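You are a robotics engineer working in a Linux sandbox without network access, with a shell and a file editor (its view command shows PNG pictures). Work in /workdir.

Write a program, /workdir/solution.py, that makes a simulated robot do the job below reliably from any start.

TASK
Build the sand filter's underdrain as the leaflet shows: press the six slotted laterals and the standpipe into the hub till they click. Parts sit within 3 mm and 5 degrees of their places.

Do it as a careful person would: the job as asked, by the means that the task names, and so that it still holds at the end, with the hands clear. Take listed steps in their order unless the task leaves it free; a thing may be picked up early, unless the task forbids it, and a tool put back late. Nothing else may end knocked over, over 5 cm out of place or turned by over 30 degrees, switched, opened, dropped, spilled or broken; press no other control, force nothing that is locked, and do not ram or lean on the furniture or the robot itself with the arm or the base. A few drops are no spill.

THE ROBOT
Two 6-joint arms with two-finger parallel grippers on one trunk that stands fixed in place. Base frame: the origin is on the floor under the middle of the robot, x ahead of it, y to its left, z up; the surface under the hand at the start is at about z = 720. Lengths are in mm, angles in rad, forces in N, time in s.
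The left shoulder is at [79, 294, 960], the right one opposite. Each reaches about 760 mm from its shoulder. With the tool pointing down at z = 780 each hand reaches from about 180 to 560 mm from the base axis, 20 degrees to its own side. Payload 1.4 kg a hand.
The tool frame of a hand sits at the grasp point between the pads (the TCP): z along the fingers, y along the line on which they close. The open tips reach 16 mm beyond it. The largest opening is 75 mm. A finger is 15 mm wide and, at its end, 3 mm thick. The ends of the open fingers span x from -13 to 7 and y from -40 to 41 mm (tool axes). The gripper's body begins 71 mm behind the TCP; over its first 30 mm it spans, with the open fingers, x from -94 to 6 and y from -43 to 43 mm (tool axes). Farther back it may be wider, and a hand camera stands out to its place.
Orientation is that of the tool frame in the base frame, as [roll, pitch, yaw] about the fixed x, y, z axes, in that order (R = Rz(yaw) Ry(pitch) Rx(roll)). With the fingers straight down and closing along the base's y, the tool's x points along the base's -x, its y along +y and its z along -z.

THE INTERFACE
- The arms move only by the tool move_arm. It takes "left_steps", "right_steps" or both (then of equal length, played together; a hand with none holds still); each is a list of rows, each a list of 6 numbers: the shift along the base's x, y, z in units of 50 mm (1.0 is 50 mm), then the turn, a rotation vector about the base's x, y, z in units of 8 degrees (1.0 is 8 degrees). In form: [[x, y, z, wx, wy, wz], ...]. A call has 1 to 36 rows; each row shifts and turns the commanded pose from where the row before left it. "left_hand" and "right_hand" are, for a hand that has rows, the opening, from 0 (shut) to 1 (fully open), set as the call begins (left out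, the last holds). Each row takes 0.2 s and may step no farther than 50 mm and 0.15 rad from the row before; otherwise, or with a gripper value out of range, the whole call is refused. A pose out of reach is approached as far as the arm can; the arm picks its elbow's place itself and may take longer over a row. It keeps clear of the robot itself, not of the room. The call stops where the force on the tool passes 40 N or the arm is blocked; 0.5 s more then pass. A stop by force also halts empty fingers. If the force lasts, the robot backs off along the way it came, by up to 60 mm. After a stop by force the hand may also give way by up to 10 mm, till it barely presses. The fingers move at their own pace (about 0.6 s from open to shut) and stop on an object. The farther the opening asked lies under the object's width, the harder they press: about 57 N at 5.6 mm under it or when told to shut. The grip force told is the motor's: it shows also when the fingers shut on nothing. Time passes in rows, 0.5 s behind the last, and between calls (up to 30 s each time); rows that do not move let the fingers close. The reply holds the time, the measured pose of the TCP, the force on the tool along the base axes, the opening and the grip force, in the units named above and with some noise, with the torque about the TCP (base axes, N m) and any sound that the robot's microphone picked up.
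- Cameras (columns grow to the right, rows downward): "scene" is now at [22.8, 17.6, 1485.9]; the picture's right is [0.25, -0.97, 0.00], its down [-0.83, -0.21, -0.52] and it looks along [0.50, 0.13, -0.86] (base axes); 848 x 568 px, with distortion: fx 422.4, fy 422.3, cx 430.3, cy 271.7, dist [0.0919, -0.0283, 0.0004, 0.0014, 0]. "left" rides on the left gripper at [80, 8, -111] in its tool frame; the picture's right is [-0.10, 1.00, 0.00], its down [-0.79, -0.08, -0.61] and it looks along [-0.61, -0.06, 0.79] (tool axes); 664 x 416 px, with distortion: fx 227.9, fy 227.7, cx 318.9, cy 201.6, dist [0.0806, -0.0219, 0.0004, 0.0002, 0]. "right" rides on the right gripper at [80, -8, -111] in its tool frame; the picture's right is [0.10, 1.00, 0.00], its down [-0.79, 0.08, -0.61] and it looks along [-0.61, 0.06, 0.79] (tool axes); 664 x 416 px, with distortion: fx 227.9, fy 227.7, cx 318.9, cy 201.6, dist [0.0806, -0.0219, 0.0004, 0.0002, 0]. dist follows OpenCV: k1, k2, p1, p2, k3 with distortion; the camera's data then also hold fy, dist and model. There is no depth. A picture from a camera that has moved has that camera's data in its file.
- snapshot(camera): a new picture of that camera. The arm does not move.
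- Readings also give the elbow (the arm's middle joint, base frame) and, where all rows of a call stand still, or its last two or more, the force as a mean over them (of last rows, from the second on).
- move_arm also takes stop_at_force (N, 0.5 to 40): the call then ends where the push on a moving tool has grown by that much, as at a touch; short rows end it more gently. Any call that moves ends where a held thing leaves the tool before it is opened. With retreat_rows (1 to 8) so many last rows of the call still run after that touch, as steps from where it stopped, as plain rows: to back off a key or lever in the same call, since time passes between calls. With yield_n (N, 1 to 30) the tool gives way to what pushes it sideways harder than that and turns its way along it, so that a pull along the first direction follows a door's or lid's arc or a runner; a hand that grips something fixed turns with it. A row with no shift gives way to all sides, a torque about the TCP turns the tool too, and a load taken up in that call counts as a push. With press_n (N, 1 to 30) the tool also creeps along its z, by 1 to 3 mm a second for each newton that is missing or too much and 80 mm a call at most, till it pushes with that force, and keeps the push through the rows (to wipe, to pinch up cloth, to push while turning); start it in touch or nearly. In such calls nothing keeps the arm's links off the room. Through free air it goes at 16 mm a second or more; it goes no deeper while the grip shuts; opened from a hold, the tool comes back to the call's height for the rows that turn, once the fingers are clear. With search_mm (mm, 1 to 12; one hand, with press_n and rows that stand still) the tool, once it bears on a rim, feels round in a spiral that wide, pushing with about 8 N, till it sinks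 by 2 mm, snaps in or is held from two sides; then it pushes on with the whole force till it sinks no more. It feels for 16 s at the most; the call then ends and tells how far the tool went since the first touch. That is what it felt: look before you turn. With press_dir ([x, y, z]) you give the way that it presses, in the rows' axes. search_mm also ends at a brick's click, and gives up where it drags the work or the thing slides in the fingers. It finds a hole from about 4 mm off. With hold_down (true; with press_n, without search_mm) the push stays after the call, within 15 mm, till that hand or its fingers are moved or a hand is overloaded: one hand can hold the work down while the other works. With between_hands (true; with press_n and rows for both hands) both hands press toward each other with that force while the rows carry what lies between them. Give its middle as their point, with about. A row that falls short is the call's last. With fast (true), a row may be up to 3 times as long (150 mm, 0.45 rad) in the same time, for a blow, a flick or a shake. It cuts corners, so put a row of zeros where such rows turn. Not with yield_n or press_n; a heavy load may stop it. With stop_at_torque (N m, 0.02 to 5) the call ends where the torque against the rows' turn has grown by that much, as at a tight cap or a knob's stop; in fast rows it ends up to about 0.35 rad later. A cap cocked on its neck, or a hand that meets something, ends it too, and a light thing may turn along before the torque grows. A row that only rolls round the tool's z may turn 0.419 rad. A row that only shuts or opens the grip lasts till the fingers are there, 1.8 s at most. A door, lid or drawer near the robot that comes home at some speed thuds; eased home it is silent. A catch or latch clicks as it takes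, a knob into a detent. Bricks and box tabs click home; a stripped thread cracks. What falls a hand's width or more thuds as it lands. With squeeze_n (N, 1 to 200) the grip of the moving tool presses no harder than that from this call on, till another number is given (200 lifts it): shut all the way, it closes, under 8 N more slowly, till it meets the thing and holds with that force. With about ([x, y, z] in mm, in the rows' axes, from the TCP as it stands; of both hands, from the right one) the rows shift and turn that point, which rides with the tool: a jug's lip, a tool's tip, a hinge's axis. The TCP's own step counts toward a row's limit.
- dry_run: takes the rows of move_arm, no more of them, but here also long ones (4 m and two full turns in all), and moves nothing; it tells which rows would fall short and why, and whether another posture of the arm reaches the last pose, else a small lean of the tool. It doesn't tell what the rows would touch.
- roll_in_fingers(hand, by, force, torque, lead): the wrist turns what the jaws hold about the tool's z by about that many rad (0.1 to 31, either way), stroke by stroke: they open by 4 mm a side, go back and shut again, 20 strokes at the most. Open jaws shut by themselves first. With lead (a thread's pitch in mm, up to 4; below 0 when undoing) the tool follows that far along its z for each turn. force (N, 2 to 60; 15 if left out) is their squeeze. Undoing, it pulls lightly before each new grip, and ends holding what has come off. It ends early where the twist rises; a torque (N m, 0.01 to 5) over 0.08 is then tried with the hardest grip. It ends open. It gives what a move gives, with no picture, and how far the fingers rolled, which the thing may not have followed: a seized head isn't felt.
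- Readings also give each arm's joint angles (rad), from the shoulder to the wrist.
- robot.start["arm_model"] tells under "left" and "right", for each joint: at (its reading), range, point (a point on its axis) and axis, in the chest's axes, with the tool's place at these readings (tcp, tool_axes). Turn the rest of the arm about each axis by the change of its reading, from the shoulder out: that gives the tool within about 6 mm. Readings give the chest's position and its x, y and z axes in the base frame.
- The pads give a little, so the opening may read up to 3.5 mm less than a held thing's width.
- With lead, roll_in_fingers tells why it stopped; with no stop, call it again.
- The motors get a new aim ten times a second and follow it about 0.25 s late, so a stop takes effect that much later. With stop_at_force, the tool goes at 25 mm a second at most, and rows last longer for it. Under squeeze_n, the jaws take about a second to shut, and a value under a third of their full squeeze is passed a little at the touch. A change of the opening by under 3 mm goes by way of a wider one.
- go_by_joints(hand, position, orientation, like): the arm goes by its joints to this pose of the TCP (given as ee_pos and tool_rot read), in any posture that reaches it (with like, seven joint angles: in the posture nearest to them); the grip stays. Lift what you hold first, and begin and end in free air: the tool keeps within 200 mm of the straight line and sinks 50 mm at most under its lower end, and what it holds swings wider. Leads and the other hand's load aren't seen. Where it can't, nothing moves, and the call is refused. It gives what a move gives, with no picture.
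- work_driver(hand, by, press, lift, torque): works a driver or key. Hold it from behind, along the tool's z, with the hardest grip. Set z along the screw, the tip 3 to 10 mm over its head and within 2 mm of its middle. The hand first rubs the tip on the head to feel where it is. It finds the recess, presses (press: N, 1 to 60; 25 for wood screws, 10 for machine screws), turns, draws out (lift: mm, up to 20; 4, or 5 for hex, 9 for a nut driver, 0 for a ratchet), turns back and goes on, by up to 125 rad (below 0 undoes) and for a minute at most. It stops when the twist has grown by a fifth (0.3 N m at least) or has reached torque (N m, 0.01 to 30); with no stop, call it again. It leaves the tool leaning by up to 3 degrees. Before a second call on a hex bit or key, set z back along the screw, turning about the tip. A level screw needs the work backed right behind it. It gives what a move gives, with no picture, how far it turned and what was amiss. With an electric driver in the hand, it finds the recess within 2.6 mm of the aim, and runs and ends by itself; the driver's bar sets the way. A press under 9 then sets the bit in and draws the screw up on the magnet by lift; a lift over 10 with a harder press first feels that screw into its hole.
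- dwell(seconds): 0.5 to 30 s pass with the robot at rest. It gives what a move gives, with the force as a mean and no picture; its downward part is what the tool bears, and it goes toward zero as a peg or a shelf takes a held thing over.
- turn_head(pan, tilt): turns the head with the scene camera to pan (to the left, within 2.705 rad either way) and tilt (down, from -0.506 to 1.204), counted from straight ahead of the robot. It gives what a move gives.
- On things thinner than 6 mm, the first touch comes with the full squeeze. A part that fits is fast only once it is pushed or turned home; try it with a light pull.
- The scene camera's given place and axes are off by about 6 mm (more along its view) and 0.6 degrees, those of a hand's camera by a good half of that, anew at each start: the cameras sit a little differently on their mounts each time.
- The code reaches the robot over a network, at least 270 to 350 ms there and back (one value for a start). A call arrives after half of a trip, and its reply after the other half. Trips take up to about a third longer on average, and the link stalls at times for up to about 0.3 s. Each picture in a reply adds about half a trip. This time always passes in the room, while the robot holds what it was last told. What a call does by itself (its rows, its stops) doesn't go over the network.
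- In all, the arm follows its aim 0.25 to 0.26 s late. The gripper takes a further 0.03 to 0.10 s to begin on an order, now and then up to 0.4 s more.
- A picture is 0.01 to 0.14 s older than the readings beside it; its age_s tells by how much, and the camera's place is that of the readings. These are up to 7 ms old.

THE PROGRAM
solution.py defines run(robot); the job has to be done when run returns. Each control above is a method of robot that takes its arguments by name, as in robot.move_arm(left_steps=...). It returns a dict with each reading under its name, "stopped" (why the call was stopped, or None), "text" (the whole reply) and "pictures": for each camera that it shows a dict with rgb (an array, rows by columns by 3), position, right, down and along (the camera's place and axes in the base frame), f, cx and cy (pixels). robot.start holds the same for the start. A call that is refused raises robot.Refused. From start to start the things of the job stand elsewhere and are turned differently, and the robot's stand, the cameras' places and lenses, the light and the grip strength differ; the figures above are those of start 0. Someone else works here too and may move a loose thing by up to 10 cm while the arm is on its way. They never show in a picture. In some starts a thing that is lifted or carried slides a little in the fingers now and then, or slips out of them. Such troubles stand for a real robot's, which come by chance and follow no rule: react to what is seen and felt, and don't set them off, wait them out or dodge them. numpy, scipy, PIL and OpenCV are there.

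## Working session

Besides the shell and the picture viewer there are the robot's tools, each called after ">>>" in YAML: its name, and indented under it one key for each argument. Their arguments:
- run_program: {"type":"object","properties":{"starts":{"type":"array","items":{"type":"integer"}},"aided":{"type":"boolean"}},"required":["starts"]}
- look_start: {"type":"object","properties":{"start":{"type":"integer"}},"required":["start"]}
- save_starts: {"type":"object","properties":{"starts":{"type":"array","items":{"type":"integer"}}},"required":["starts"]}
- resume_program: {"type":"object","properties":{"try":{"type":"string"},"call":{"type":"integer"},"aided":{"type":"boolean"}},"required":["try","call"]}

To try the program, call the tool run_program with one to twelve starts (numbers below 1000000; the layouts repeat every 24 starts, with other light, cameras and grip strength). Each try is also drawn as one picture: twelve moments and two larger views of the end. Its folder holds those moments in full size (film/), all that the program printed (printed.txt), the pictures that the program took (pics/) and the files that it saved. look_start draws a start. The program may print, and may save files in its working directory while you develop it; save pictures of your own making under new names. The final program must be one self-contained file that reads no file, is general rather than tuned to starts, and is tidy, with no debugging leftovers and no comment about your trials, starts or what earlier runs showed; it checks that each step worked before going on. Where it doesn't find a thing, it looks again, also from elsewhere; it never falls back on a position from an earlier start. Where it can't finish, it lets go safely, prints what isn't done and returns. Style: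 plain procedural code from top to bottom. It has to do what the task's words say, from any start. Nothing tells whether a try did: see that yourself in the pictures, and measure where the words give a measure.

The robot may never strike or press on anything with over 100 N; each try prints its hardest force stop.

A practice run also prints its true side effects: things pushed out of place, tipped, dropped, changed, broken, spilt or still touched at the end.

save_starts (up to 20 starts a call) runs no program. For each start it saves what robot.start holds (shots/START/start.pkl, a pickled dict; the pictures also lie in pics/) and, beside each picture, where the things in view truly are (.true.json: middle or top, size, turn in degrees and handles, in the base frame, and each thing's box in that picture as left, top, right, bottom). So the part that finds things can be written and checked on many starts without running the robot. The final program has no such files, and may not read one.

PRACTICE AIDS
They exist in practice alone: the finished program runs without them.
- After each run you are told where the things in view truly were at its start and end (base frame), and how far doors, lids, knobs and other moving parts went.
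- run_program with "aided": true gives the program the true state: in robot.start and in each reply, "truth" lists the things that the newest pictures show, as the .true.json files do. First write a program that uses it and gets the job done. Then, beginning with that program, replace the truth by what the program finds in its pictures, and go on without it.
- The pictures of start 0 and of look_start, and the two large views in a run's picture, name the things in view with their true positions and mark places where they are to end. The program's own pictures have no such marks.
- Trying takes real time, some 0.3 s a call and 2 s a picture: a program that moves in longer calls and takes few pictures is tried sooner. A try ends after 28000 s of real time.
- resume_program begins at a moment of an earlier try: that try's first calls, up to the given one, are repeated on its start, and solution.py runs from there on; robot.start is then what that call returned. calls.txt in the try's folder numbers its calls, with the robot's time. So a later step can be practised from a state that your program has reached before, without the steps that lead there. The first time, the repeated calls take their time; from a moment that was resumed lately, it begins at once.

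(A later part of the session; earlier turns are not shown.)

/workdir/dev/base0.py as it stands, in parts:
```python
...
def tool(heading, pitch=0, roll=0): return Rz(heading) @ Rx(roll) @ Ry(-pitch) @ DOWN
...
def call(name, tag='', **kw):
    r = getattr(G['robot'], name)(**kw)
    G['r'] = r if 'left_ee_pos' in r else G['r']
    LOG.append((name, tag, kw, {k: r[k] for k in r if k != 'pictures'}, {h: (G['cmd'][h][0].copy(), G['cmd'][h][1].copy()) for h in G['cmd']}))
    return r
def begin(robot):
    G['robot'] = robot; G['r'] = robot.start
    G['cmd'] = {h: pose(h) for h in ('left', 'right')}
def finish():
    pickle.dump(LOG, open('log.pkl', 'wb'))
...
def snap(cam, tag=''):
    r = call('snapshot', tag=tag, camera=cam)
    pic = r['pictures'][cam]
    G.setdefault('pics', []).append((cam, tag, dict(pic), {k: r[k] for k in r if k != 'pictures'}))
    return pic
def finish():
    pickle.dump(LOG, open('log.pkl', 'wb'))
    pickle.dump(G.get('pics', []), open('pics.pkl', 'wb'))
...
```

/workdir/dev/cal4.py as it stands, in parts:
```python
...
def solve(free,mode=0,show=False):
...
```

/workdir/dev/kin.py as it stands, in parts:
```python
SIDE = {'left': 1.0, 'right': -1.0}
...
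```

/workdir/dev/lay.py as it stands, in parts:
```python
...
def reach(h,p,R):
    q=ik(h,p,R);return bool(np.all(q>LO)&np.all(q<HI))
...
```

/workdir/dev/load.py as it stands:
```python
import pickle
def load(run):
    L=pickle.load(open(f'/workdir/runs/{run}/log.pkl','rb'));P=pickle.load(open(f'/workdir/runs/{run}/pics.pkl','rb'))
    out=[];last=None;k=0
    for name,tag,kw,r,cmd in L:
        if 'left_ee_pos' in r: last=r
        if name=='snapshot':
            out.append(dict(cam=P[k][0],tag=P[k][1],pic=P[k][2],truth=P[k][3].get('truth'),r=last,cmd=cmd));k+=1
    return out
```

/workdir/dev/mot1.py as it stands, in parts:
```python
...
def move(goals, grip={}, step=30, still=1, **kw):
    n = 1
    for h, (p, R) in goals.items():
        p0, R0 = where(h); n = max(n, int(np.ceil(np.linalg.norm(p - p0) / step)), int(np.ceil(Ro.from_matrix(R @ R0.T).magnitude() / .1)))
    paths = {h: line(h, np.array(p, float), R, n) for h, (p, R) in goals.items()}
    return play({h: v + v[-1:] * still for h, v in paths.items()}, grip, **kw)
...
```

>>> run_program:
  starts: [3]
  aided: true

```text
start 3: the program ran to its end; ended at 102 s after 58 calls; force stops 0; side effects: none; picture: runs/010_start3/film.png
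truly, at the start (base frame, mm): filter hub middle [523.0, 40.0, 749.0], turned 162.0 degrees; slotted lateral middle [401.0, 335.0, 734.0], turned -124.0 degrees; slotted lateral middle [323.0, 222.0, 734.0], turned -90.0 degrees; slotted lateral middle [375.0, 148.0, 734.0], turned -91.0 degrees; slotted lateral middle [404.0, -248.0, 734.0], turned -111.0 degrees; slotted lateral middle [361.0, -334.0, 734.0], turned -81.0 degrees; slotted lateral middle [331.0, -424.0, 734.0], turned -71.0 degrees; standpipe middle [536.0, -358.0, 748.0], turned -2.0 degrees; hose cuff middle [385.0, 560.0, 748.0], turned -90.0 degrees; vacuum head wheel middle [506.0, 500.0, 748.0], turned -90.0 degrees; hinge pin middle [283.0, 576.0, 730.0], turned -90.0 degrees; vacuum head wheel middle [504.0, 560.0, 748.0], turned -90.0 degrees; vacuum head wheel middle [506.0, 620.0, 748.0], turned -90.0 degrees; pipe rest middle [538.0, -358.0, 727.0], turned -92.0 degrees; wheel rest middle [505.0, 590.0, 725.0], turned -90.0 degrees; vacuum head wheel middle [506.0, 680.0, 748.0], turned -90.0 degrees
truly, at the end (base frame, mm): filter hub middle [523.0, 40.0, 749.0], turned 162.0 degrees; slotted lateral middle [401.0, 335.0, 734.0], turned -124.0 degrees; slotted lateral middle [323.0, 222.0, 734.0], turned -90.0 degrees; slotted lateral middle [375.0, 148.0, 734.0], turned -91.0 degrees; slotted lateral middle [404.0, -248.0, 734.0], turned -111.0 degrees; slotted lateral middle [361.0, -334.0, 734.0], turned -81.0 degrees; slotted lateral middle [331.0, -424.0, 734.0], turned -71.0 degrees; standpipe middle [536.0, -358.0, 748.0], turned -2.0 degrees; hinge pin middle [283.0, 576.0, 730.0], turned -90.0 degrees; hose cuff middle [385.0, 560.0, 748.0], turned -90.0 degrees;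 pipe rest middle [538.0, -358.0, 727.0], turned -92.0 degrees; leaflet middle [729.0, -146.0, 853.0], turned -100.0 degrees; vacuum head wheel middle [504.0, 560.0, 748.0], turned -90.0 degrees; vacuum head wheel middle [506.0, 620.0, 748.0], turned -90.0 degrees; vacuum head wheel middle [506.0, 500.0, 748.0], turned -90.0 degrees; wheel rest middle [505.0, 590.0, 725.0], turned -90.0 degrees
d
    t 36.7 [-3. -4. -3.  3. -4. -5.] lead [ 3.  4.  3. -3.  4.  5.]
    t 38.0 [-1. -3. -3.  3. -4. -5.] lead [ 1.  3.  3. -3.  4.  5.]
    t 39.4 [-1. -3. -3.  3. -4. -5.] lead [ 1.  3.  3. -3.  4.  5.]
    t 42.2 [-1. -3. -3.  3. -4. -5.] lead [ 1.  3.  3. -3.  4.  5.]
eased
    t 46.2 [ 1. -6. 11.  4.  3. -1.] lead [  7.  26. -29.  13.  13.  15.]
    t 47.6 [ 1. -6.  9.  6.  6.  4.] lead [  7.  26. -27.  11.  10.  10.]
    t 48.9 [ 1. -6.  9.  6.  6.  4.] lead [  7.  26. -27.  11.  10.  10.]
    t 51.8 [ 3. -6.  7.  6.  6.  4.] lead [  5.  26. -25.  11.  10.  10.]
zero lead
    t 54.2 [-1. -4.  7.  6.  3.  2.] lead [ 1.  4. -7. -6. -3. -2.]
    t 55.5 [-3. -4.  7.  6.  3.  2.] lead [ 3.  4. -7. -6. -3. -2.]
    t 56.9 [-3. -4.  7.  6.  3.  2.] lead [ 3.  4. -7. -6. -3. -2.]
    t 59.7 [-3. -4.  7.  6.  3.  2.] lead [ 3.  4. -7. -6. -3. -2.]
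joints
    t 62.5 [  6.   9. -13. -11.  44.  75.] lead [ -6.  -9.  13.  11. -44. -75.]
    t 63.8 [  1.   9. -11. -10.  16.   9.] lead [ -1.  -9.  11.  10. -16.  -9.]
    t 65.2 [  1.   9. -11. -10.  16.   9.] lead [ -1.  -9.  11.  10. -16.  -9.]
    t 68.0 [  1.   9. -10. -10.  16.   9.] lead [ -1.  -9.  10.  10. -16.  -9.]
still row
    t 70.4 [  1.   9. -10. -10.  16.   9.] lead [ -1.  -9.  10.  10. -16.  -9.]
    t 71.7 [  1.   9. -10. -10.  16.   9.] lead [ -1.  -9.  10.  10. -16.  -9.]
    t 73.1 [  1.   9. -10. -10.  16.   9.] lead [ -1.  -9.  10.  10. -16.  -9.]
    t 75.9 [  1.   9.  -8. -10.  14.   9.] lead [ -1.  -9.   8.  10. -14.  -9.]
joints
    t 78.7 [  3. -13.  13.  -8. -29. -41.] lead [ -3.  13. -13.   8.  29.  41.]
    t 80.0 [  3. -13.  13.  -8. -12.  -8.] lead [ -3.  13. -13.   8.  12.   8.]
    t 81.4 [  3. -13.  13.  -8. -12.  -8.] lead [ -3.  13. -13.   8.  12.   8.]
    t 84.2 [  3. -13.  11.  -8. -12.  -6.] lead [ -3.  13. -11.   8.  12.   6.]
still row
    t 86.6 [  3. -13.  11.  -8. -10.  -6.] lead [ -3.  13. -11.   8.  10.   6.]
    t 88.0 [  3. -11.  11.  -8. -10.  -6.] lead [ -3.  11. -11.   8.  10.   6.]
    t 89.3 [  3. -11.  11.  -8. -10.  -6.] lead [ -3.  11. -11.   8.  10.   6.]
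    t 92.1 [  3. -11.   9.  -8. -10.  -6.] lead [-3. 11. -9.  8. 10.  6.]
small joints
    t 94.5 [  8. -18.  15.  -2.  -9.  -2.] lead [ -8.  18. -15.   2.   9.   2.]
    t 95.9 [  6. -16.  13.  -2.  -9.  -2.] lead [ -6.  16. -13.   2.   9.   2.]
    t 97.2 [  6. -16.  13.  -2.  -9.  -2.] lead [ -6.  16. -13.   2.   9.   2.]
    t 100.1 [  6. -16.  12.  -2.  -9.  -2.] lead [ -6.  16. -12.   2.   9.   2.]
```

```bash
cd /workdir; head -21 runs/010_start3/printed.txt; ls runs/010_start3/pics
```

```text
plain
    t 9.7 [ -0.   8. -10.   9.  -4.  -5.] lead [  8.  12. -10. -27.  21.  -9.]
    t 11.0 [ -0.   8. -10.   7.  -2.  -5.] lead [  8.  12. -10. -25.  19.  -9.]
    t 12.4 [ -0.   9. -12.   7.  -2.  -5.] lead [  8.  11.  -8. -25.  19.  -9.]
    t 15.2 [ -0.   9. -12.   5.  -2.  -5.] lead [  8.  11.  -8. -23.  19.  -9.]
plain
    t 19.0 [ 1.  2. -8.  6.  2.  3.] lead [  7.  18. -12.  12. -19. -17.]
    t 20.4 [ 1.  2. -8.  8. -5. -6.] lead [  7.  18. -12.  10. -12.  -8.]
    t 21.7 [  1.   2. -10.   8.  -5.  -6.] lead [  7.  18. -10.  10. -12.  -8.]
    t 24.6 [  3.   4. -10.   8.  -5.  -6.] lead [  5.  16. -10.  10. -12.  -8.]
eased
    t 28.8 [-3. -3. -0. -0. -2. -6.] lead [ -5. -25. -18.  16.  19.  20.]
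    t 30.1 [-5. -4. -0.  1. -2. -5.] lead [ -3. -24. -18.  15.  19.  19.]
    t 31.4 [-5. -4. -0.  1. -2. -5.] lead [ -3. -24. -18.  15.  19.  19.]
    t 34.3 [-5. -4. -2.  1. -2. -5.] lead [ -3. -24. -16.  15.  19.  19.]
zero lead
    t 36.7 [-3. -4. -3.  3. -4. -5.] lead [ 3.  4.  3. -3.  4.  5.]
    t 38.0 [-1. -3. -3.  3. -4. -5.] lead [ 1.  3.  3. -3.  4.  5.]
    t 39.4 [-1. -3. -3.  3. -4. -5.] lead [ 1.  3.  3. -3.  4.  5.]
    t 42.2 [-1. -3. -3.  3. -4. -5.] lead [ 1.  3.  3. -3.  4.  5.]
eased
000_left.json
000_left.png
000_right.json
000_right.png
000_scene.json
000_scene.png
004_scene.json
004_scene.png
```

View /workdir/runs/010_start3/pics/004_scene.png

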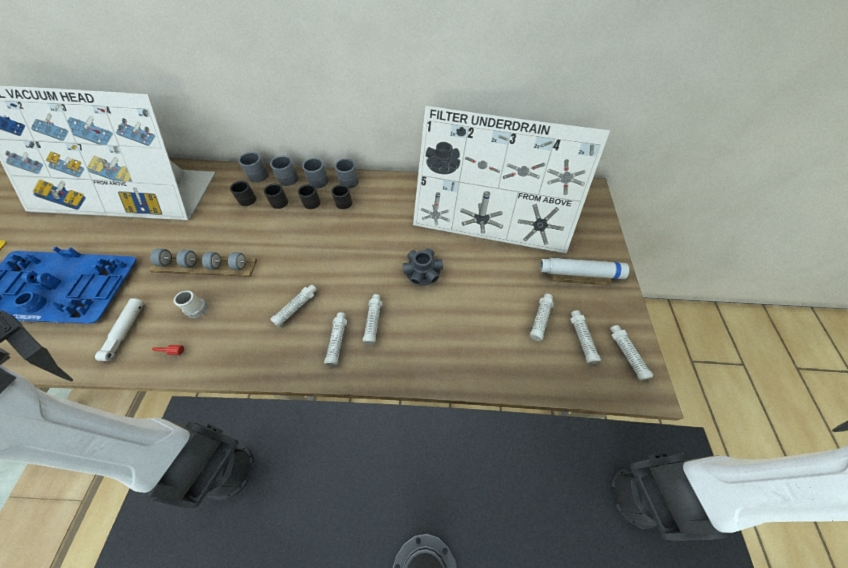

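```bash
cd /workdir; cat > dev/e8.py <<'E'
def run(robot):
    begin(robot)
    call('turn_head', pan=0.05, tilt=1.0)
    move({h: (np.array([130, 570 * SIDE[h], 950.]), tool(60 * SIDE[h], 0)) for h in SIDE})
    snap('scene')
    finish()
E
cat dev/base0.py dev/kin.py dev/mot1.py dev/e8.py > solution.py; python3 - <<'E'
import pickle,numpy as np
for s in range(24):
    st=pickle.load(open(f'/workdir/shots/{s}/start.pkl','rb'));print(s,st['left_ee_pos'],st['right_ee_pos'],st['chest position'],np.round(st['pictures']['scene']['position']),round(st['pictures']['scene']['f']),round(st['pictures']['left']['f']),round(st['pictures']['right']['f']),st['pictures']['scene']['rgb'].shape,st['pictures']['left']['rgb'].shape)
E
```

```text
0 [343.7, 191.3, 949.9] [317.9, -88.3, 949.6] [-0.1, -0.1, 959.9] [  23.   18. 1486.] 422 228 228 (568, 848, 3) (416, 664, 3)
1 [272.4, 22.5, 978.7] [216.3, -506.7, 1004.6] [-0.1, -0.1, 960.0] [  22.  -11. 1484.] 421 228 228 (568, 848, 3) (416, 664, 3)
2 [324.6, 222.1, 948.0] [314.9, -100.0, 949.7] [0.1, -0.1, 960.1] [  23.   16. 1486.] 397 228 228 (568, 848, 3) (416, 664, 3)
3 [360.4, 475.1, 950.8] [365.8, -283.0, 949.3] [0.1, 0.0, 959.9] [  10.  -15. 1475.] 348 228 228 (568, 848, 3) (416, 664, 3)
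4 [334.7, 211.2, 948.3] [287.5, -426.7, 997.4] [-0.2, 0.0, 959.9] [  15.   18. 1479.] 438 228 228 (568, 848, 3) (416, 664, 3)
5 [331.1, 215.4, 948.1] [357.0, -476.1, 950.1] [0.2, 0.1, 960.0] [  20.   24. 1485.] 327 228 228 (568, 848, 3) (416, 664, 3)
6 [257.1, 473.9, 1010.4] [269.2, -453.9, 983.2] [-0.1, 0.1, 960.0] [  16.  -14. 1479.] 418 228 228 (568, 848, 3) (416, 664, 3)
7 [364.1, 208.1, 949.4] [313.4, -107.8, 949.5] [-0.1, 0.1, 960.0] [  25.    6. 1486.] 431 228 228 (568, 848, 3) (416, 664, 3)
8 [371.9, 237.3, 948.4] [265.3, -48.3, 950.1] [-0.1, -0.0, 960.1] [  18.    4. 1479.] 314 228 228 (568, 848, 3) (416, 664, 3)
9 [329.9, 301.5, 947.8] [269.4, -31.5, 984.0] [0.1, 0.1, 960.0] [  20.   14. 1482.] 348 228 228 (568, 848, 3) (416, 664, 3)
10 [326.6, 520.3, 949.9] [347.1, -186.2, 949.3] [0.1, 0.1, 960.1] [  34.   -7. 1497.] 378 228 228 (568, 848, 3) (416, 664, 3)
11 [305.9, 129.3, 949.6] [301.5, -138.8, 1010.1] [-0.1, -0.0, 960.2] [  25.   -5. 1486.] 396 228 228 (568, 848, 3) (416, 664, 3)
12 [229.7, 502.4, 967.5] [362.3, -467.2, 952.4] [-0.1, -0.2, 960.1] [  23.   16. 1486.] 392 228 228 (568, 848, 3) (416, 664, 3)
13 [350.3, 184.2, 948.9] [273.2, -443.5, 1002.6] [0.1, 0.1, 960.0] [  32.   19. 1497.] 420 228 228 (568, 848, 3) (416, 664, 3)
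14 [315.2, 242.5, 948.7] [288.9, -425.8, 1016.7] [0.0, 0.1, 960.1] [  25.   30. 1493.] 397 228 228 (568, 848, 3) (416, 664, 3)
15 [300.2, 149.8, 971.2] [340.3, -200.0, 949.4] [-0.1, 0.0, 960.1] [  21.    5. 1482.] 396 228 228 (568, 848, 3) (416, 664, 3)
16 [317.5, 102.2, 949.7] [312.4, -536.3, 950.0] [-0.0, 0.0, 960.1] [  24.   11. 1486.] 393 228 228 (568, 848, 3) (416, 664, 3)
17 [343.5, 198.9, 972.8] [265.3, -52.1, 950.3] [-0.0, -0.1, 960.0] [  18.   17. 1481.] 342 228 228 (568, 848, 3) (416, 664, 3)
18 [285.5, 170.3, 991.0] [347.2, -494.2, 951.6] [0.0, -0.0, 960.0] [  16.   23. 1482.] 320 228 228 (568, 848, 3) (416, 664, 3)
19 [352.4, 174.6, 949.2] [322.2, -75.8, 950.2] [0.0, -0.0, 959.8] [  27.    5. 1488.] 336 228 228 (568, 848, 3) (416, 664, 3)
20 [283.1, 279.2, 986.7] [383.0, -438.3, 943.2] [-0.1, 0.1, 960.0] [  15.   13. 1478.] 390 228 228 (568, 848, 3) (416, 664, 3)
21 [300.1, 149.5, 1009.9] [272.1, -449.0, 983.7] [-0.0, -0.1, 960.0] [  14.   22. 1479.] 316 228 228 (568, 848, 3) (416, 664, 3)
22 [363.2, 465.7, 951.4] [313.5, -239.3, 988.5] [-0.1, 0.1, 960.0] [  24.   -7. 1486.] 365 228 228 (568, 848, 3) (416, 664, 3)
23 [355.3, 171.8, 949.8] [322.9, -82.8, 949.6] [0.0, -0.0, 960.0] [  24.    5. 1485.] 442 228 228 (568, 848, 3) (416, 664, 3)
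```

```bash
mkdir -p /workdir/src; cd /workdir/src; cat > a_head.py <<'E'
"""Build the sand filter's underdrain: six laterals in opposite pairs, then the standpipe.

Lengths are in mm and poses are 4 x 4 matrices in the base frame. A hub's frame lies in the
middle of its foot, x along a socket. A lateral's or the standpipe's frame lies in its
middle, x toward the spigot. A grip is the pose of the tool in the frame of the part.
"""
import itertools

import cv2
import numpy as np
from scipy.spatial.transform import Rotation

TABLE = 720.0
SIDE = {'left': 1, 'right': -1}
OTHER = {'left': 'right', 'right': 'left'}
X, Y, Z = np.eye(3)
inv = np.linalg.inv
norm = np.linalg.norm

STATE = {}
ARM = {'left': {}, 'right': {}}


class Trouble(Exception):
    """A step did not work; the hands let go and the table is looked at anew."""


# ---------------------------------------------------------------- poses

def frame(position, rotation):
    T = np.eye(4)
    T[:3, :3], T[:3, 3] = rotation, position
    return T


def shift(x=0.0, y=0.0, z=0.0):
    return frame((x, y, z), np.eye(3))


def twist(v):
    """The pose of a shift v[:3] and a rotation vector v[3:]."""
    return frame(v[:3], cv2.Rodrigues(np.array(v[3:], float))[0])


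def untwist(T):
    return np.r_[T[:3, 3], Rotation.from_matrix(T[:3, :3]).as_rotvec()]


def turn(axis, degrees):
    return twist(np.r_[0, 0, 0, axis * np.radians(degrees)])


def apply(T, points):
    return points @ T[:3, :3].T + T[:3, 3]


def heading(T):
    return np.degrees(np.arctan2(T[1, 0], T[0, 0]))


def wrap(degrees, period=360):
    return (degrees + period / 2) % period - period / 2


def apart(A, B):
    return norm(A[:3, 3] - B[:3, 3])


def flat(x, y, height, degrees):
    """A level pose at a height over the table."""
    return shift(x, y, TABLE + height) @ turn(Z, degrees)


DOWN = turn(Y, 180)


E
cat > b_parts.py <<'E'
# ---------------------------------------------------------------- the parts

def across(axis):
    u = np.cross(axis, Z if abs(axis[2]) < 0.9 else Y)
    return u / norm(u), np.cross(axis, u / norm(u))


def ring(axis, at, radius, lift=0.0, count=36):
    """Points of a circle round an axis, each with its tangent."""
    u, v = across(axis)
    a = np.arange(count)[:, None] * 2 * np.pi / count
    return np.hstack([Z * lift + axis * at + radius * (np.cos(a) * u + np.sin(a) * v),
                      np.cos(a) * v - np.sin(a) * u])


def segment(p, q, count=4):
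    s = (np.arange(count)[:, None] + 0.5) / count
    return np.hstack([p + (q - p) * s, np.tile((q - p) / norm(q - p), (count, 1))])


def shape(name, edges, rods, fillers=(), **more):
    """Sharp edges, and cylinders (axis, from, to, radius, lift); fillers only hide things."""
    solids = list(rods) + list(fillers)
    hulls = [np.vstack([ring(a, s, r, lift, 12)[:, :3] for s in (s0, s1)])
             for a, s0, s1, r, lift in solids]
    return dict(name=name, edges=np.vstack(edges), rods=rods, solids=solids, hulls=hulls, **more)


def hub_shape(zs=22, L=50, r=13.4, ri=10.4, di=0, rb=44.5, hb=3, rc=28.8, hc=37, rt=22.8, rti=16.6, hti=0):
    edges = [ring(Z, hb, rb), ring(Z, hc, rc), ring(Z, 58, rt), ring(Z, 58 - hti, rti)]
    rods = [(Z, 0, hb, rb, 0), (Z, hb, hc, rc, 0), (Z, hc, 58 - max(hti, 0), rt, 0)]
    for k in range(6):
        axis = turn(Z, 60 * k)[:3, 0]
        edges += [ring(axis, L, r, zs, 24), ring(axis, L - di, ri, zs, 24)]
        rods.append((axis, 26, L - max(di, 0), r, zs))
    return shape('hub', edges, rods, height=0, period=60, dark=True)


def lateral_shape(r0=11.5, c0=3, rcap=14, lcap=11, rbody=12.6, h0=32, h1=44, af=14, rs=9.7, c1=1, r1=9):
    corners = [apply(turn(X, 60 * k), Y * af / np.cos(np.pi / 6)) for k in range(7)]
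    edges = [ring(X, -60, r0), ring(X, c0 - 60, rcap), ring(X, lcap - 60, rcap), ring(X, 60, r1)]
    for p, q in zip(corners, corners[1:]):
        edges += [segment(p + X * h0, p + X * h1), segment(p + X * h0, q + X * h0),
                  segment(p + X * h1, q + X * h1)]
    rods = [(X, c0 - 60, lcap - 60, rcap, 0), (X, lcap - 60, h0, rbody, 0), (X, h1, 60 - c1, rs, 0)]
    fillers = [(X, h0, h1, af + 0.3, 0), (X, -60, c0 - 59, r0 + 0.5, 0), (X, 58, 60, r1 + 0.3, 0)]
    return shape('lateral', edges, rods, fillers, height=14, period=360, dark=False)


def pipe_shape(r=20, b0=17, b1=29, ls=21, rs=16, c1=1.5, r1=15, ln=99.5):
    edges = [ring(X, -ln, r), ring(X, b0 - ln, r), ring(X, b1 - ln, r),
             ring(X, ln - ls, r), ring(X, ln, r1)]
    rods = [(X, -ln, ln - ls, r, 0), (X, ln - ls, ln - c1, rs, 0)]
    return shape('standpipe', edges, rods, [(X, ln - 3, ln, r1 + 0.3, 0)],
                 height=26, period=360, dark=False)


HUB, LATERAL, PIPE = hub_shape(), lateral_shape(), pipe_shape()
SPIGOT = 16
SOCKETS = [turn(Z, 60 * k) @ shift(94, 0, 22) @ turn(Z, 180) for k in range(6)]
TOP_SOCKET = shift(z=136.5) @ turn(Y, 90)


def finger(side, opening):
    """Corners of a finger in the tool frame: its thin end, then its base."""
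    end = [(7, 0, 16), (-8, 0, 16), (7, 3, 16), (-8, 3, 16)]
    knee = [(7, 0, -16), (-38, 0, -16), (7, 6, -16), (-38, 6, -16)]
    base = [(7, 0, -62), (-92, 0, -45), (7, 25, -55), (7, 25, -66), (-92, 25, -45)]
    return [(np.array(p, float) + Y * opening / 2) * (1, side, 1) for p in (end + knee, knee + base)]


PALM = np.array(list(itertools.product((8, -94), (-45, 45), (-62, -101))), float)


E
cat > c_arm.py <<'E'
# ---------------------------------------------------------------- the arms

LOW = np.array([-2.4, -1.4, 0.42, -1.45, -1.42, -1.94])
HIGH = np.array([2.4, 2.0, 2.9, 1.45, 1.42, 1.94])
STIFFNESS = np.array([80, 80, 80, 11, 11, 10]) * 1000.0         # N mm per rad
FRICTION_UP = np.array([8, 20, 16, 16, 16, 13]) / 1000          # rad that a joint trails its aim
FRICTION_DOWN = np.array([8, 27, 20, 16, 16, 13]) / 1000
BACKLASH = np.array([2.5, 1.3, 0.3, 0.3, 0.6, 1.3]) / 1000
# How far an arm may be off: six joint zeros, its shoulder's place, its camera's pose.
ARM_DOUBT = np.array([.012, .012, .012, .035, .04, .06, 7, 7, 4, 3, 3, 3, .006, .006, .006])
MOUNT = {h: frame((80.3, 8 * s, -110.4), Rotation.from_matrix(
    [[-.0975 * s, -.7872, -.6089], [.9952, -.0771 * s, -.0597 * s], [0, -.6118, .791]]).as_matrix())
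    for h, s in SIDE.items()}


def forward(hand, q):
    """The tool's pose for six joint angles."""
    a, b, c = q[0], q[1] + q[2], q[1] + q[2] + q[3]
    out = 20 + 264 * np.sin(q[1]) - 60 * np.cos(b) + 245 * np.sin(b) + 74 * np.sin(c)
    up = 264 * np.cos(q[1]) + 60 * np.sin(b) + 245 * np.cos(b) + 74 * np.cos(c)
    R = (Rotation.from_euler('ZY', [a, c]) * Rotation.from_euler('XZ', q[4:])).as_matrix()
    wrist = [60 + out * np.cos(a), 300 * SIDE[hand] + out * np.sin(a), 960 + up]
    return frame(wrist + R @ [44, 0, 166.3], R)


def backward(hand, T):
    """The joint angles for a pose of the tool; the elbow is straight where it is too far."""
    w = T[:3, 3] - T[:3, :3] @ [44, 0, 166.3] - [60, 300 * SIDE[hand], 960]
    a = np.arctan2(w[1], w[0])
    M = turn(Z, -np.degrees(a))[:3, :3] @ T[:3, :3]
    c = np.arctan2(M[0, 2], M[2, 2]) % (2 * np.pi)
    out, up = np.hypot(w[0], w[1]) - 20 - 74 * np.sin(c), w[2] - 74 * np.cos(c)
    fore = np.hypot(60, 245)
    bend = np.arccos(np.clip((out ** 2 + up ** 2 - 264 ** 2 - fore ** 2) / (528 * fore), -1, 1))
    q1 = np.arctan2(out, up) - np.arctan2(fore * np.sin(bend), 264 + fore * np.cos(bend))
    q2 = bend + np.arctan2(60, 245)
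    return np.array([a, q1, q2, c - q1 - q2, -np.arcsin(np.clip(M[1, 2], -1, 1)),
                     np.arctan2(M[1, 0], M[1, 1])])


def true_pose(hand, q, errors=None):
    errors = ARM[hand]['errors'] if errors is None else errors
    return shift(*errors[6:9]) @ forward(hand, q + errors[:6])


def camera_pose(hand, q, errors=None):
    errors = ARM[hand]['errors'] if errors is None else errors
    return true_pose(hand, q, errors) @ MOUNT[hand] @ twist(errors[9:])


def angles_for(hand, T):
    errors = ARM[hand]['errors']
    return backward(hand, shift(*-errors[6:9]) @ T) - errors[:6]


def leeway(hand, *poses):
    """The least distance of any joint from its limit, below zero where a pose is out of reach."""
    q = np.array([angles_for(hand, T) for T in poses])
    return min((q - LOW).min(), (HIGH - q).min())


def motor_angles(hand):
    j, s = STATE['reply'][hand + '_joint angles'], -SIDE[hand]
    return np.array([s * j[0], j[1], j[3], j[4], s * (j[5] - np.pi / 2), s * j[6]])


def angles(hand):
    return motor_angles(hand) - BACKLASH * ARM[hand]['way']


def where(hand):
    return true_pose(hand, angles(hand))


def opening(hand):
    return STATE['reply'][hand + '_opening']


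def lead(way):
    """How far the aim has to run ahead of joints that go this way."""
    return way * (np.where(way > 0, FRICTION_UP, FRICTION_DOWN) + BACKLASH)


def lean(hand, force):
    """The offset of the aim with which the soft joints press with this force."""
    q = angles(hand)
    arms = [true_pose(hand, q + d)[:3, 3] - true_pose(hand, q)[:3, 3] for d in 1e-4 * np.eye(6)]
    return np.array(arms) / 1e-4 @ force / STIFFNESS


def send(aims, grips=None):
    """Take the hands through lists of aims (joint angles), together, and listen."""
    rows = {h: [] for h in aims}
    for i in range(max(map(len, aims.values()))):
        steps = {}
        for h in aims:
            q = aims[h][min(i, len(aims[h]) - 1)]
            old, new = forward(h, ARM[h]['aim']), forward(h, q)
            steps[h] = np.r_[new[:3, 3] - old[:3, 3], untwist(new @ inv(old))[3:]]
            ARM[h]['aim'] = q
        count = 1 + int(max(max(norm(s[:3]) / 48, norm(s[3:]) / 0.145) for s in steps.values()))
        for h in aims:
            rows[h] += [(steps[h] / count / np.repeat([50, np.radians(8)], 3)).tolist()] * count
    widths = {h + '_hand': width / 75 for h, width in (grips or {}).items()}
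    for i in range(0, max(map(len, rows.values())), 36):
        reply = STATE['robot'].move_arm(**{h + '_steps': rows[h][i:i + 36] for h in rows}, **widths)
        STATE['reply'] = reply
        STATE['clicks'] += str(reply.get('heard')).count('snap')
        cut_short = reply['stopped'] or [reply[k] for k in reply if 'out of reach' in k]
        if cut_short:
            for h in aims:
                ARM[h].update(aim=motor_angles(h), adrift=True)
        for h in ARM:
            if ARM[h]['part'] and opening(h) < 14:
                name, ARM[h]['part'] = ARM[h]['part']['name'], None
                raise Trouble(f'the {name} slipped out of the {h} hand')
        if cut_short:
            raise Trouble(f'a move was cut short: {cut_short}')


def rest(hand, rows=2, width=None):
    send({hand: [ARM[hand]['aim']] * rows}, None if width is None else {hand: width})


def aims_along(hand, path):
    """Aims that make the joints follow a path in spite of their friction."""
    aims, last = [], angles(hand)
    for q in path:
        moves = abs(q - last) > 0.002
        ARM[hand]['way'] = np.where(moves, np.sign(q - last), ARM[hand]['way'])
        last = np.where(moves, q, last)
        aims.append(last + lead(ARM[hand]['way']))
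    return aims


def eased(count):
    s = np.arange(1, count + 1) / count
    return 0.3 * s + 0.35 * (1 - np.cos(np.pi * s))


def straight(hand, start, goal, step=15.0):
    """Joint angles along the tool's straight way."""
    change = untwist(inv(start) @ goal)
    count = 1 + int(max(norm(change[:3]) / step, norm(change[3:]) / 0.06))
    return [np.clip(angles_for(hand, start @ twist(change * s)), LOW - 0.04, HIGH + 0.04)
            for s in eased(count)]


def slide(goals, step=15.0):
    """Move the hands straight to their goals."""
    aims = {h: aims_along(h, straight(h, where(h), goals[h], step)) for h in goals}
    send({h: aims[h] + aims[h][-1:] for h in aims})


def settle(hand, goal, tolerance=1.0, point=np.zeros(3)):
    """Nudge the joints till a point that rides with the tool is where the goal puts it."""
    target, nudge = angles_for(hand, goal), np.zeros(6)
    for _ in range(7):
        miss = target - angles(hand)
        if norm(apply(where(hand), point) - apply(goal, point)) < tolerance and abs(miss).max() < 0.012:
            break
        way, moves = np.sign(miss), abs(miss) > 0.002
        again = nudge + way * np.clip(abs(miss), 0.003, 0.01)
        nudge = moves * np.where(nudge * way > 0, again, 0.8 * lead(way))
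        ARM[hand]['way'] = np.where(moves, way, ARM[hand]['way'])
        send({hand: [target + nudge] * 3 + [target + BACKLASH * ARM[hand]['way']]})
    if apart(where(hand), goal) > 7:
        raise Trouble(f'the {hand} hand does not get to its place')


E
cat > d_eye.py <<'E'
# ---------------------------------------------------------------- seeing

def project(view, points):
    """Pixels of points given in the base frame."""
    p = apply(inv(view['pose']), points)
    x, y = (p[..., i] / np.maximum(p[..., 2], 0.45 * norm(p, axis=-1)) for i in (0, 1))
    k1, k2, p1, p2, k3 = view['dist']
    r2 = np.minimum(x * x + y * y, 3.2)
    d = 1 + r2 * (k1 + r2 * (k2 + r2 * k3))
    return np.stack([view['f'] * (x * d + 2 * p1 * x * y + p2 * (r2 + 2 * x * x)) + view['cx'],
                     view['fy'] * (y * d + p1 * (r2 + 2 * y * y) + 2 * p2 * x * y) + view['cy']], -1)


def sample(image, pixels, kind=cv2.INTER_LINEAR):
    return cv2.remap(image, pixels.astype(np.float32), None, kind)


def cover(view, pose, hulls, border=3):
    """Leave out of a view what these convex bodies hide."""
    for hull in hulls:
        corners = cv2.convexHull(project(view, apply(pose, hull)).round().astype(np.int32))
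        cv2.fillConvexPoly(view['free'], corners, 0)
        cv2.polylines(view['free'], [corners], True, 0, 2 * border)


def develop(picture):
    """A view: the camera's given pose, the picture's brightness, warmth and gradients."""
    view = {k: picture[k] for k in ('f', 'fy', 'cx', 'cy', 'dist')}
    axes = np.transpose([picture['right'], picture['down'], picture['along']])
    view['pose'] = frame(picture['position'], Rotation.from_matrix(axes).as_matrix())
    rgb = cv2.GaussianBlur(picture['rgb'].astype(np.float32), (0, 0), 0.6)
    view['light'] = rgb.mean(2)
    tint = cv2.GaussianBlur(rgb[..., 0] - rgb[..., 2], (0, 0), 0.7)
    view['warmth'] = tint / (3 * view['light'] + 20)
    gain = 1 / np.sqrt(cv2.blur(view['light'], (15, 15)) / 128 + 0.1)
    view['slopes'] = np.dstack([cv2.Scharr(c, -1, dx, 1 - dx) / 32 * gain
                                for c in (view['light'], 0.7 * tint) for dx in (1, 0)])
    view['free'] = np.pad(np.ones(np.subtract(tint.shape, 8), np.float32), 4)
    return view


def look(camera):
    """Take a picture; a hand comes to rest first, and its own fingers are left out."""
    if camera != 'scene':
        for _ in range(4):
            before = where(camera)
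            rest(camera, 1)
            if apart(before, where(camera)) < 1.2:
                break
    view = develop(STATE['robot'].snapshot(camera=camera)['pictures'][camera])
    if camera == 'scene':
        view['pose'] = STATE['scene shift'] @ view['pose']
        return view
    view['angles'] = backward(camera, view['pose'] @ inv(MOUNT[camera])) - BACKLASH * ARM[camera]['way']
    view['pose'], view['tool'] = camera_pose(camera, view['angles']), true_pose(camera, view['angles'])
    cover(view, view['tool'], finger(1, opening(camera)) + finger(-1, opening(camera)) + [PALM], 4)
    return view


def hidden(part, points, eye):
    """Which points of a part lie behind its own cylinders."""
    rays = (eye - points) / norm(eye - points, axis=1)[:, None]
    behind = np.zeros(len(points), bool)
    for axis, s0, s1, radius, lift in part['solids']:
        p = points - Z * lift
        along, rate = p @ axis, rays @ axis + 1e-9
        a, b = 1 - rate ** 2 + 1e-9, (p * rays).sum(1) - along * rate
        square = b * b - a * ((p * p).sum(1) - along ** 2 - (radius - 0.35) ** 2)
        root = np.sqrt(np.maximum(square, 0))
        ends = np.sort([(s0 + 0.35 - along) / rate, (s1 - 0.35 - along) / rate], 0)
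        behind |= np.minimum((root - b) / a, ends[1]) > np.maximum((-root - b) / a, ends[0]).clip(0)
    return behind


def outline(part, eye):
    """All points of a part that can show as edges from the eye, with their tangents."""
    edges = [part['edges']]
    for axis, s0, s1, radius, lift in part['rods']:
        out = eye - Z * lift - axis * (eye - Z * lift).dot(axis)
        c = min(radius / norm(out), 0.999)
        for side in (1, -1):
            p = Z * lift + radius * (c * out + side * np.sqrt(1 - c * c) * np.cross(axis, out)) / norm(out)
            edges.append(segment(p + axis * s0, p + axis * s1, int((s1 - s0) / 3) + 1))
    return np.vstack(edges)


def match_edges(view, part, pose, width):
    """A part's visible edge points, their normals in the picture, the way to the picture's
    edge along these, and that edge's strength."""
    eye = apply(inv(pose), view['pose'][:3, 3])
    edges = outline(part, eye)
    pixels = project(view, apply(pose, edges[:, :3]))
    tangent = project(view, apply(pose, edges[:, :3] + edges[:, 3:])) - pixels
    normal = tangent[:, ::-1] * (-1, 1) / (norm(tangent, axis=1)[:, None] + 1e-9)
    steps = np.arange(-width - 0.5, width + 0.6, 0.5)
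    slopes = sample(view['slopes'], pixels[:, None] + normal[:, None] * steps[:, None], cv2.INTER_CUBIC)
    strength = norm(np.einsum('nscd,nd->nsc', slopes.reshape(len(edges), -1, 2, 2), normal), axis=2)
    a, b, c = strength[:, :-2], strength[:, 1:-1], strength[:, 2:]
    peaks = b * ((b >= a) & (b > c))
    best = np.arange(len(edges)), (np.sqrt(peaks) * np.exp(-0.7 * (steps[1:-1] / width) ** 2)).argmax(1)
    way = steps[1:-1][best[1]] + (0.25 * (a - c) / np.minimum(a - 2 * b + c, -1e-6))[best].clip(-0.5, 0.5)
    shows = ~hidden(part, edges[:, :3], eye) & (sample(view['free'], pixels[None])[0] > 0.9)
    shows &= norm(tangent, axis=1) > 0.25 * np.median(norm(tangent, axis=1))
    return shows, edges[:, :3], normal, way, peaks[best]


def fit(views, part, guess, doubt, widths=(5, 4, 3, 2, 1.5, 1.5, 1.5)):
    """Fit a part's pose to the pictures' edges, near a guess with a doubt of (mm, mm, mm,
    degrees, degrees, degrees) in its own axes. Gives the pose and the share of edges met."""
    prior = np.diag(1 / np.r_[doubt[:3], np.radians(doubt[3:])] ** 2)
    probes = np.diag([0.1] * 3 + [0.001] * 3)
    pose = guess
    for width in widths:
        A, b, met = prior.copy(), -prior @ untwist(inv(guess) @ pose), []
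        for view in views:
            shows, *found = match_edges(view, part, pose, width)
            points, normal, way, strength = (f[shows] for f in found)
            moved = project(view, np.array([apply(pose @ twist(d), points) for d in [np.zeros(6), *probes]]))
            J = ((moved[1:] - moved[0]) * normal).sum(2).T / probes.diagonal()
            trust = np.clip((strength - 1.5) / 6, 0, 1)
            step = np.zeros(6)
            for _ in range(3):
                weight = 2 * trust / (1 + ((way - J @ step) / (0.3 * width)) ** 2)
                step = np.linalg.solve(A + J.T @ (J * weight[:, None]), b + J.T @ (weight * way))
            A, b = A + J.T @ (J * weight[:, None]), b + J.T @ (weight * way)
            met += list(np.clip(2 * trust, 0, 1) * np.exp(-(way / 0.7) ** 2))
        pose = pose @ twist(np.linalg.solve(A, b))
    return pose, np.sum(met) / max(len(met), 50)


def top_view(view, height, corner, size, cell):
    """For a grid on a level plane: where it is not bare wood, how light it is against the wood,
    and where it is in view."""
    x, y = np.meshgrid(*(corner[i] + cell * np.arange(size[i] // cell) for i in (0, 1)), indexing='ij')
    pixels = project(view, np.dstack([x, y, np.full(x.shape, TABLE + height)]))
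    warmth, light, free = (sample(view[k], pixels) for k in ('warmth', 'light', 'free'))
    free = free > 0.9
    if free.sum() < 100:
        raise Trouble('the table is not in view')
    wood = np.percentile(warmth[free], 75)
    bare = np.clip((warmth - wood + 0.09) / 0.05, 0, 1)
    return (1 - bare) * free, light / np.median(light[free & (bare > 0.5)]), free


def spot(view, part, centre, radius, count):
    """Level poses round a centre where a blotch of the part's size and shade lies on the wood."""
    cell, corner = 3, np.array(centre[:2]) - radius - 120
    height = 24 if part['dark'] else part['height']
    other, light, free = top_view(view, height, corner, 2 * np.ones(2) * (radius + 120), cell)
    shade = np.clip((1.25 - light) / 0.3 if part['dark'] else (light - 0.5) / 0.3, 0, 1)
    image = np.where(free, other * shade, 0.3).astype(np.float32)
    points = np.vstack(part['hulls'])
    length, width = (0, 42) if part['dark'] else (points[:, 0].max() - 8, points[:, 1].max() - 1)
    x, y = np.mgrid[-40:41, -40:41] * cell
    turns = np.arange(0, 1 if part['dark'] else 180, 6)
    scores = []
    for a in np.radians(turns):
        out = np.hypot((abs(x * np.cos(a) + y * np.sin(a)) - length + width * (length > 0) / 2).clip(0),
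                       y * np.cos(a) - x * np.sin(a)) - width
        inner, outer = out < -2, (out > 5) & (out < 18)
        scores.append(cv2.filter2D(image, -1, inner / inner.sum() - outer / outer.sum()))
    score, which = np.max(scores, 0), np.argmax(scores, 0)
    i, j = np.nonzero((score == cv2.dilate(score, np.ones((9, 9)))) & (score > 0.35))
    places = corner + cell * np.transpose([i, j])
    return [flat(*places[k], part['height'], turns[which[i[k], j[k]]])
            for k in np.argsort(-score[i, j]) if norm(places[k] - centre[:2]) < radius][:count]


def find(view, part, centre, radius, count=1, doubt=(8, 8, 4, 2, 2, 10), least=0.4):
    """Poses of up to count such parts on the table, the best fit first."""
    found = []
    for guess in spot(view, part, centre, radius, 2 * count + 1):
        turns = range(0, 60, 10) if part['period'] == 60 else (0, 180)
        tries = [fit([view], part, guess @ turn(Z, a), doubt, (5, 3, 2, 1.5)) for a in turns]
        found.append(fit([view], part, max(tries, key=lambda t: t[1])[0], doubt, (2, 1.5, 1.5)))
    poses = []
    for pose, quality in sorted(found, key=lambda t: -t[1]):
        if quality > least and all(apart(pose, p) > 22 for p in poses):
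            poses.append(pose)
    return poses[:count]


E
cat > /workdir/dev/lib.py <<'E'
import pickle,json,glob,sys,time
for _f in ('a_head','b_parts','c_arm','d_eye'): exec(compile(open(f'/workdir/src/{_f}.py').read(),_f+'.py','exec'))
np.set_printoptions(precision=2,suppress=True,linewidth=200)
for _h in ARM: ARM[_h].update(errors=np.zeros(15),way=np.zeros(6),part=None)
NAMES={'filter hub':HUB,'slotted lateral':LATERAL,'standpipe':PIPE}
def tpose(t):
    if t['name']=='filter hub': return flat(*t['centre'][:2],0,t['yaw'])
    return flat(*t['centre'][:2],t['centre'][2]-720,t['yaw']+90)
def overlay(rgb,view,items,s=3,size=(400,330),flip=True):
    uv=[]
    for part,pose in items:
        shows,P,n,way,st=match_edges(view,part,pose,1.5);uv.append(project(view,apply(pose,P))[shows])
    uv=np.vstack(uv)
    c=(uv.min(0)+uv.max(0))/2 if len(uv) else np.array([320,200]);k=-s if flip else s
    A=np.array([[k,0,size[0]/2-k*c[0]],[0,k,size[1]/2-k*c[1]]],float)
    im=(255*(rgb/255.)**.7).astype('uint8');im[...,1]=np.where(view['free']>.5,im[...,1],im[...,1]*.85)
    im=cv2.warpAffine(im,A,size,flags=cv2.INTER_CUBIC)
    for p in uv: cv2.circle(im,tuple(int(round(x)) for x in A@[*p,1]),1,(255,0,0),-1)
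    return im
def sheet(tiles,fn='/tmp/a.png',cols=4):
    tiles=list(tiles)
    while len(tiles)%cols: tiles.append(tiles[0]*0)
    cv2.imwrite(fn,np.vstack([np.hstack(tiles[i:i+cols]) for i in range(0,len(tiles),cols)])[...,::-1])
E
cd ../dev; cat > t1.py <<'E'
from lib import *
from load import load
for run in ('006_start22','006_start7','006_start8','010_start3'):
    a=load(run)[0];v=develop(a['pic']);print(run)
    for name,part in NAMES.items():
        t0=time.time();T=[tpose(t) for t in a['truth'] if t['name']==name]
        G=spot(v,part,[500,50],620,2*len(T)+1);t1=time.time()
        for g in G:
            turns = range(0, 60, 10) if part['period'] == 60 else (0, 180)
            tries=[fit([v],part,g@turn(Z,x),(8,8,4,2,2,10),(5,3,2,1.5,1.5,1.5)) for x in turns];p=max(tries,key=lambda t:t[1])[0]
            t=min(T,key=lambda t:apart(t,p))
            print('  ',name,g[:2,3],(p-t)[:3,3].round(1),round(wrap(heading(p)-heading(t),part['period']),1),np.array([x[1] for x in tries]))
        print('  time',round(t1-t0,2),round(time.time()-t1,2))
E
python3 t1.py
```

```text
006_start22
   filter hub [387.  18.] [ 0.6  4.8 -2.7] 0.2 [0.49 0.49 0.42 0.72 0.72 0.52]
   filter hub [948.  39.] [557.   21.2   1.6] -9.2 [0.27 0.26 0.28 0.29 0.29 0.28]
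   filter hub [927. 297.] [532.7 280.1   1. ] 8.2 [0.23 0.25 0.25 0.25 0.26 0.27]
  time 0.05 0.35
   slotted lateral [489. 333.] [ 1.3  6.9 -3.5] 1.1 [0.48 0.63]
   slotted lateral [468. 243.] [ 1.1  5.9 -3. ] 0.5 [0.53 0.64]
   slotted lateral [582. 117.] [ 1.1  5.2 -1.5] 1.1 [0.63 0.72]
   slotted lateral [ 372. -243.] [ 1.2  5.6 -2.4] 0.3 [0.54 0.67]
   slotted lateral [ 447. -333.] [ 0.6  6.5 -1.7] -0.7 [0.58 0.68]
   slotted lateral [ 477. -438.] [ 0.7  5.4 -3. ] -0.4 [0.66 0.59]
   slotted lateral [ 591. -252.] [142.4  86.6   1.5] -55.6 [0.28 0.29]
   slotted lateral [ 618. -366.] [140.4  86.2  -3.4] 122.4 [0.28 0.27]
   slotted lateral [567. 609.] [ 72.6 282.2   0.4] 107.3 [0.33 0.33]
   slotted lateral [ 78. 468.] [-414.4  141.3   -3.1] 148.0 [0.26 0.26]
   slotted lateral [ 129. -438.] [-239.2 -188.4   -1.4] -2.0 [0.21 0.24]
   slotted lateral [705.  30.] [124.6 -82.9   0.9] -59.0 [0.39 0.41]
   slotted lateral [741.  75.] [159.2 -33.6   1.1] -146.0 [0.33 0.35]
  time 0.46 0.28
   standpipe [ 594. -303.] [ 3.8  4.9 -6.2] 0.2 [0.88 0.69]
   standpipe [ 441. -432.] [-151.8 -132.8   -0.9] -106.5 [0.27 0.25]
   standpipe [ 444. -432.] [-150.4 -133.6   -2.4] 73.5 [0.23 0.26]
  time 0.41 0.06
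006_start7
   filter hub [414.  90.] [-8.8 -1.6  1.3] -5.1 [0.4  0.32 0.33 0.31 0.32 0.33]
   filter hub [1014.  354.] [592.3 263.5   2.8] 3.3 [0.27 0.28 0.26 0.25 0.24 0.23]
   filter hub [474. 582.] [ 55.3 493.5   0.1] -27.8 [0.2  0.2  0.2  0.21 0.21 0.19]
  time 0.04 0.37
   slotted lateral [ 402. -159.] [ 1.3  3.7 -1. ] -0.2 [0.61 0.49]
   slotted lateral [441. 225.] [ 0.1  5.8 -0. ] 0.0 [0.62 0.49]
   slotted lateral [396. 381.] [-1.1  6.3  0.1] 0.4 [0.67 0.51]
   slotted lateral [ 546. -276.] [ 2.3  3.3 -0.8] 1.0 [0.52 0.68]
   slotted lateral [441. -90.] [ 1.6  3.2 -0.7] 0.8 [0.61 0.46]
   slotted lateral [525. 504.] [-0.9  7.   1. ] 0.0 [0.64 0.53]
   slotted lateral [ 78. 477.] [-321.3  101.1   -2.1] -69.4 [0.19 0.2 ]
   slotted lateral [645. -27.] [201.3  58.4  -0.2] 80.0 [0.3  0.26]
   slotted lateral [663. -27.] [219.3  58.7   0.4] 83.2 [0.39 0.33]
   slotted lateral [ 666. -129.] [118.5 157.9  -1.1] 95.8 [0.27 0.23]
   slotted lateral [129. 459.] [-264.4   84.3   -2.7] 23.3 [0.25 0.22]
   slotted lateral [807. -54.] [261.  224.5   0.4] 5.2 [0.28 0.28]
   slotted lateral [765. -12.] [332.1  83.6  -3.6] 85.9 [0.38 0.32]
  time 0.44 0.29
   standpipe [645. -78.] [1.3 5.6 1.4] 0.8 [0.82 0.64]
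   standpipe [519. 495.] [-116.4  573.5   -2.4] -74.4 [0.24 0.2 ]
   standpipe [528. 498.] [-109.4  575.8   -2.3] -72.7 [0.21 0.2 ]
  time 0.44 0.06
006_start8
   filter hub [525. 192.] [-0.1 -3.4  1. ] -26.4 [0.35 0.4  0.42 0.34 0.39 0.4 ]
   filter hub [981. 177.] [449.7 -21.    0.7] 18.3 [0.29 0.29 0.28 0.28 0.28 0.28]
   filter hub [474. 588.] [-55.8 394.7  -0.3] 11.6 [0.29 0.24 0.24 0.25 0.28 0.28]
  time 0.04 0.36
   slotted lateral [435. 306.] [ 5.6 -1.6 -2. ] 0.5 [0.57 0.64]
   slotted lateral [369. -15.] [ 5.4 -2.5 -2.9] 0.2 [0.6  0.48]
   slotted lateral [531. -60.] [ 6.7 -2.6 -2.6] -0.8 [0.68 0.55]
   slotted lateral [414. 450.] [ 4.7 -1.6 -0.9] 1.2 [0.7  0.55]
   slotted lateral [ 471. -189.] [ 5.9 -3.8 -1.5] -0.5 [0.69 0.6 ]
   slotted lateral [534. 387.] [ 4.8 -1.5 -1.2] 0.3 [0.7  0.61]
   slotted lateral [ 81. 459.] [-330.1    6.9   -1.9] -60.8 [0.28 0.31]
   slotted lateral [132. 447.] [-272.8   -6.5   -0.3] 26.6 [0.26 0.24]
   slotted lateral [ 678. -198.] [ 145.2 -136.2   -1.5] 44.6 [0.3  0.26]
   slotted lateral [663. -99.] [138.  -47.5   1.2] 44.9 [0.36 0.28]
   slotted lateral [ 651. -195.] [ 126.  -130.9    0.1] 47.1 [0.33 0.27]
   slotted lateral [ 777. -210.] [ 249.2 -152.4    0.7] 135.4 [0.36 0.35]
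   slotted lateral [768. 201.] [ 238.3 -185.9    1.2] 179.8 [0.34 0.37]
  time 0.44 0.3
   standpipe [ 660. -147.] [ 8.5 -3.9 -2.4] 1.2 [0.85 0.65]
   standpipe [543. -45.] [-112.   100.8   -4.3] 135.3 [0.23 0.29]
   standpipe [522. -60.] [-132.1   86.9   -3.6] -46.0 [0.29 0.26]
  time 0.41 0.06
010_start3
   filter hub [510.  48.] [-4.   8.   2.8] 0.1 [0.45 0.43 0.35 0.33 0.45 0.35]
   filter hub [903.   6.] [383.6 -29.9   3.4] -8.2 [0.25 0.29 0.29 0.3  0.27 0.26]
   filter hub [885. 303.] [369.4 259.3  -1.6] 9.8 [0.31 0.29 0.27 0.25 0.26 0.26]
  time 0.04 0.39
   slotted lateral [ 324. -417.] [-4.4  5.  -2.7] 0.7 [0.72 0.51]
   slotted lateral [321. 234.] [-3.1 11.4  1.5] -0.2 [0.64 0.5 ]
   slotted lateral [372. 159.] [-2.1  9.9  1.1] 0.4 [0.63 0.49]
   slotted lateral [ 357. -327.] [-4.4  5.4 -1.5] -0.1 [0.65 0.51]
   slotted lateral [399. 351.] [-1.4 13.2  2.6] -1.2 [0.59 0.71]
   slotted lateral [ 396. -240.] [-5.   7.   1.5] -0.5 [0.53 0.72]
   slotted lateral [393. 591.] [ -9.2 255.   -1.6] 90.1 [0.33 0.32]
   slotted lateral [522. 627.] [118.7 293.8  -0.7] 109.6 [0.44 0.33]
   slotted lateral [ 72. 498.] [-333.   162.6    1. ] -164.0 [0.32 0.25]
   slotted lateral [ 549. -306.] [145.3 -67.7   0.4] 115.0 [0.29 0.25]
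   slotted lateral [519. 561.] [116.2 227.4  -1.3] 126.0 [0.34 0.33]
   slotted lateral [ 534. -309.] [130.  -67.2   1. ] 108.3 [0.33 0.27]
   slotted lateral [ 540. -414.] [177.1 -75.5  -1.7] 91.8 [0.29 0.22]
  time 0.46 0.32
   standpipe [ 534. -357.] [-1.1  4.7 -4.6] -0.9 [0.82 0.66]
   standpipe [372. 360.] [-172.3  716.    -5.1] -123.3 [0.26 0.27]
   standpipe [405. 336.] [-127.7  689.6   -2.4] 57.0 [0.24 0.23]
  time 0.42 0.06
```

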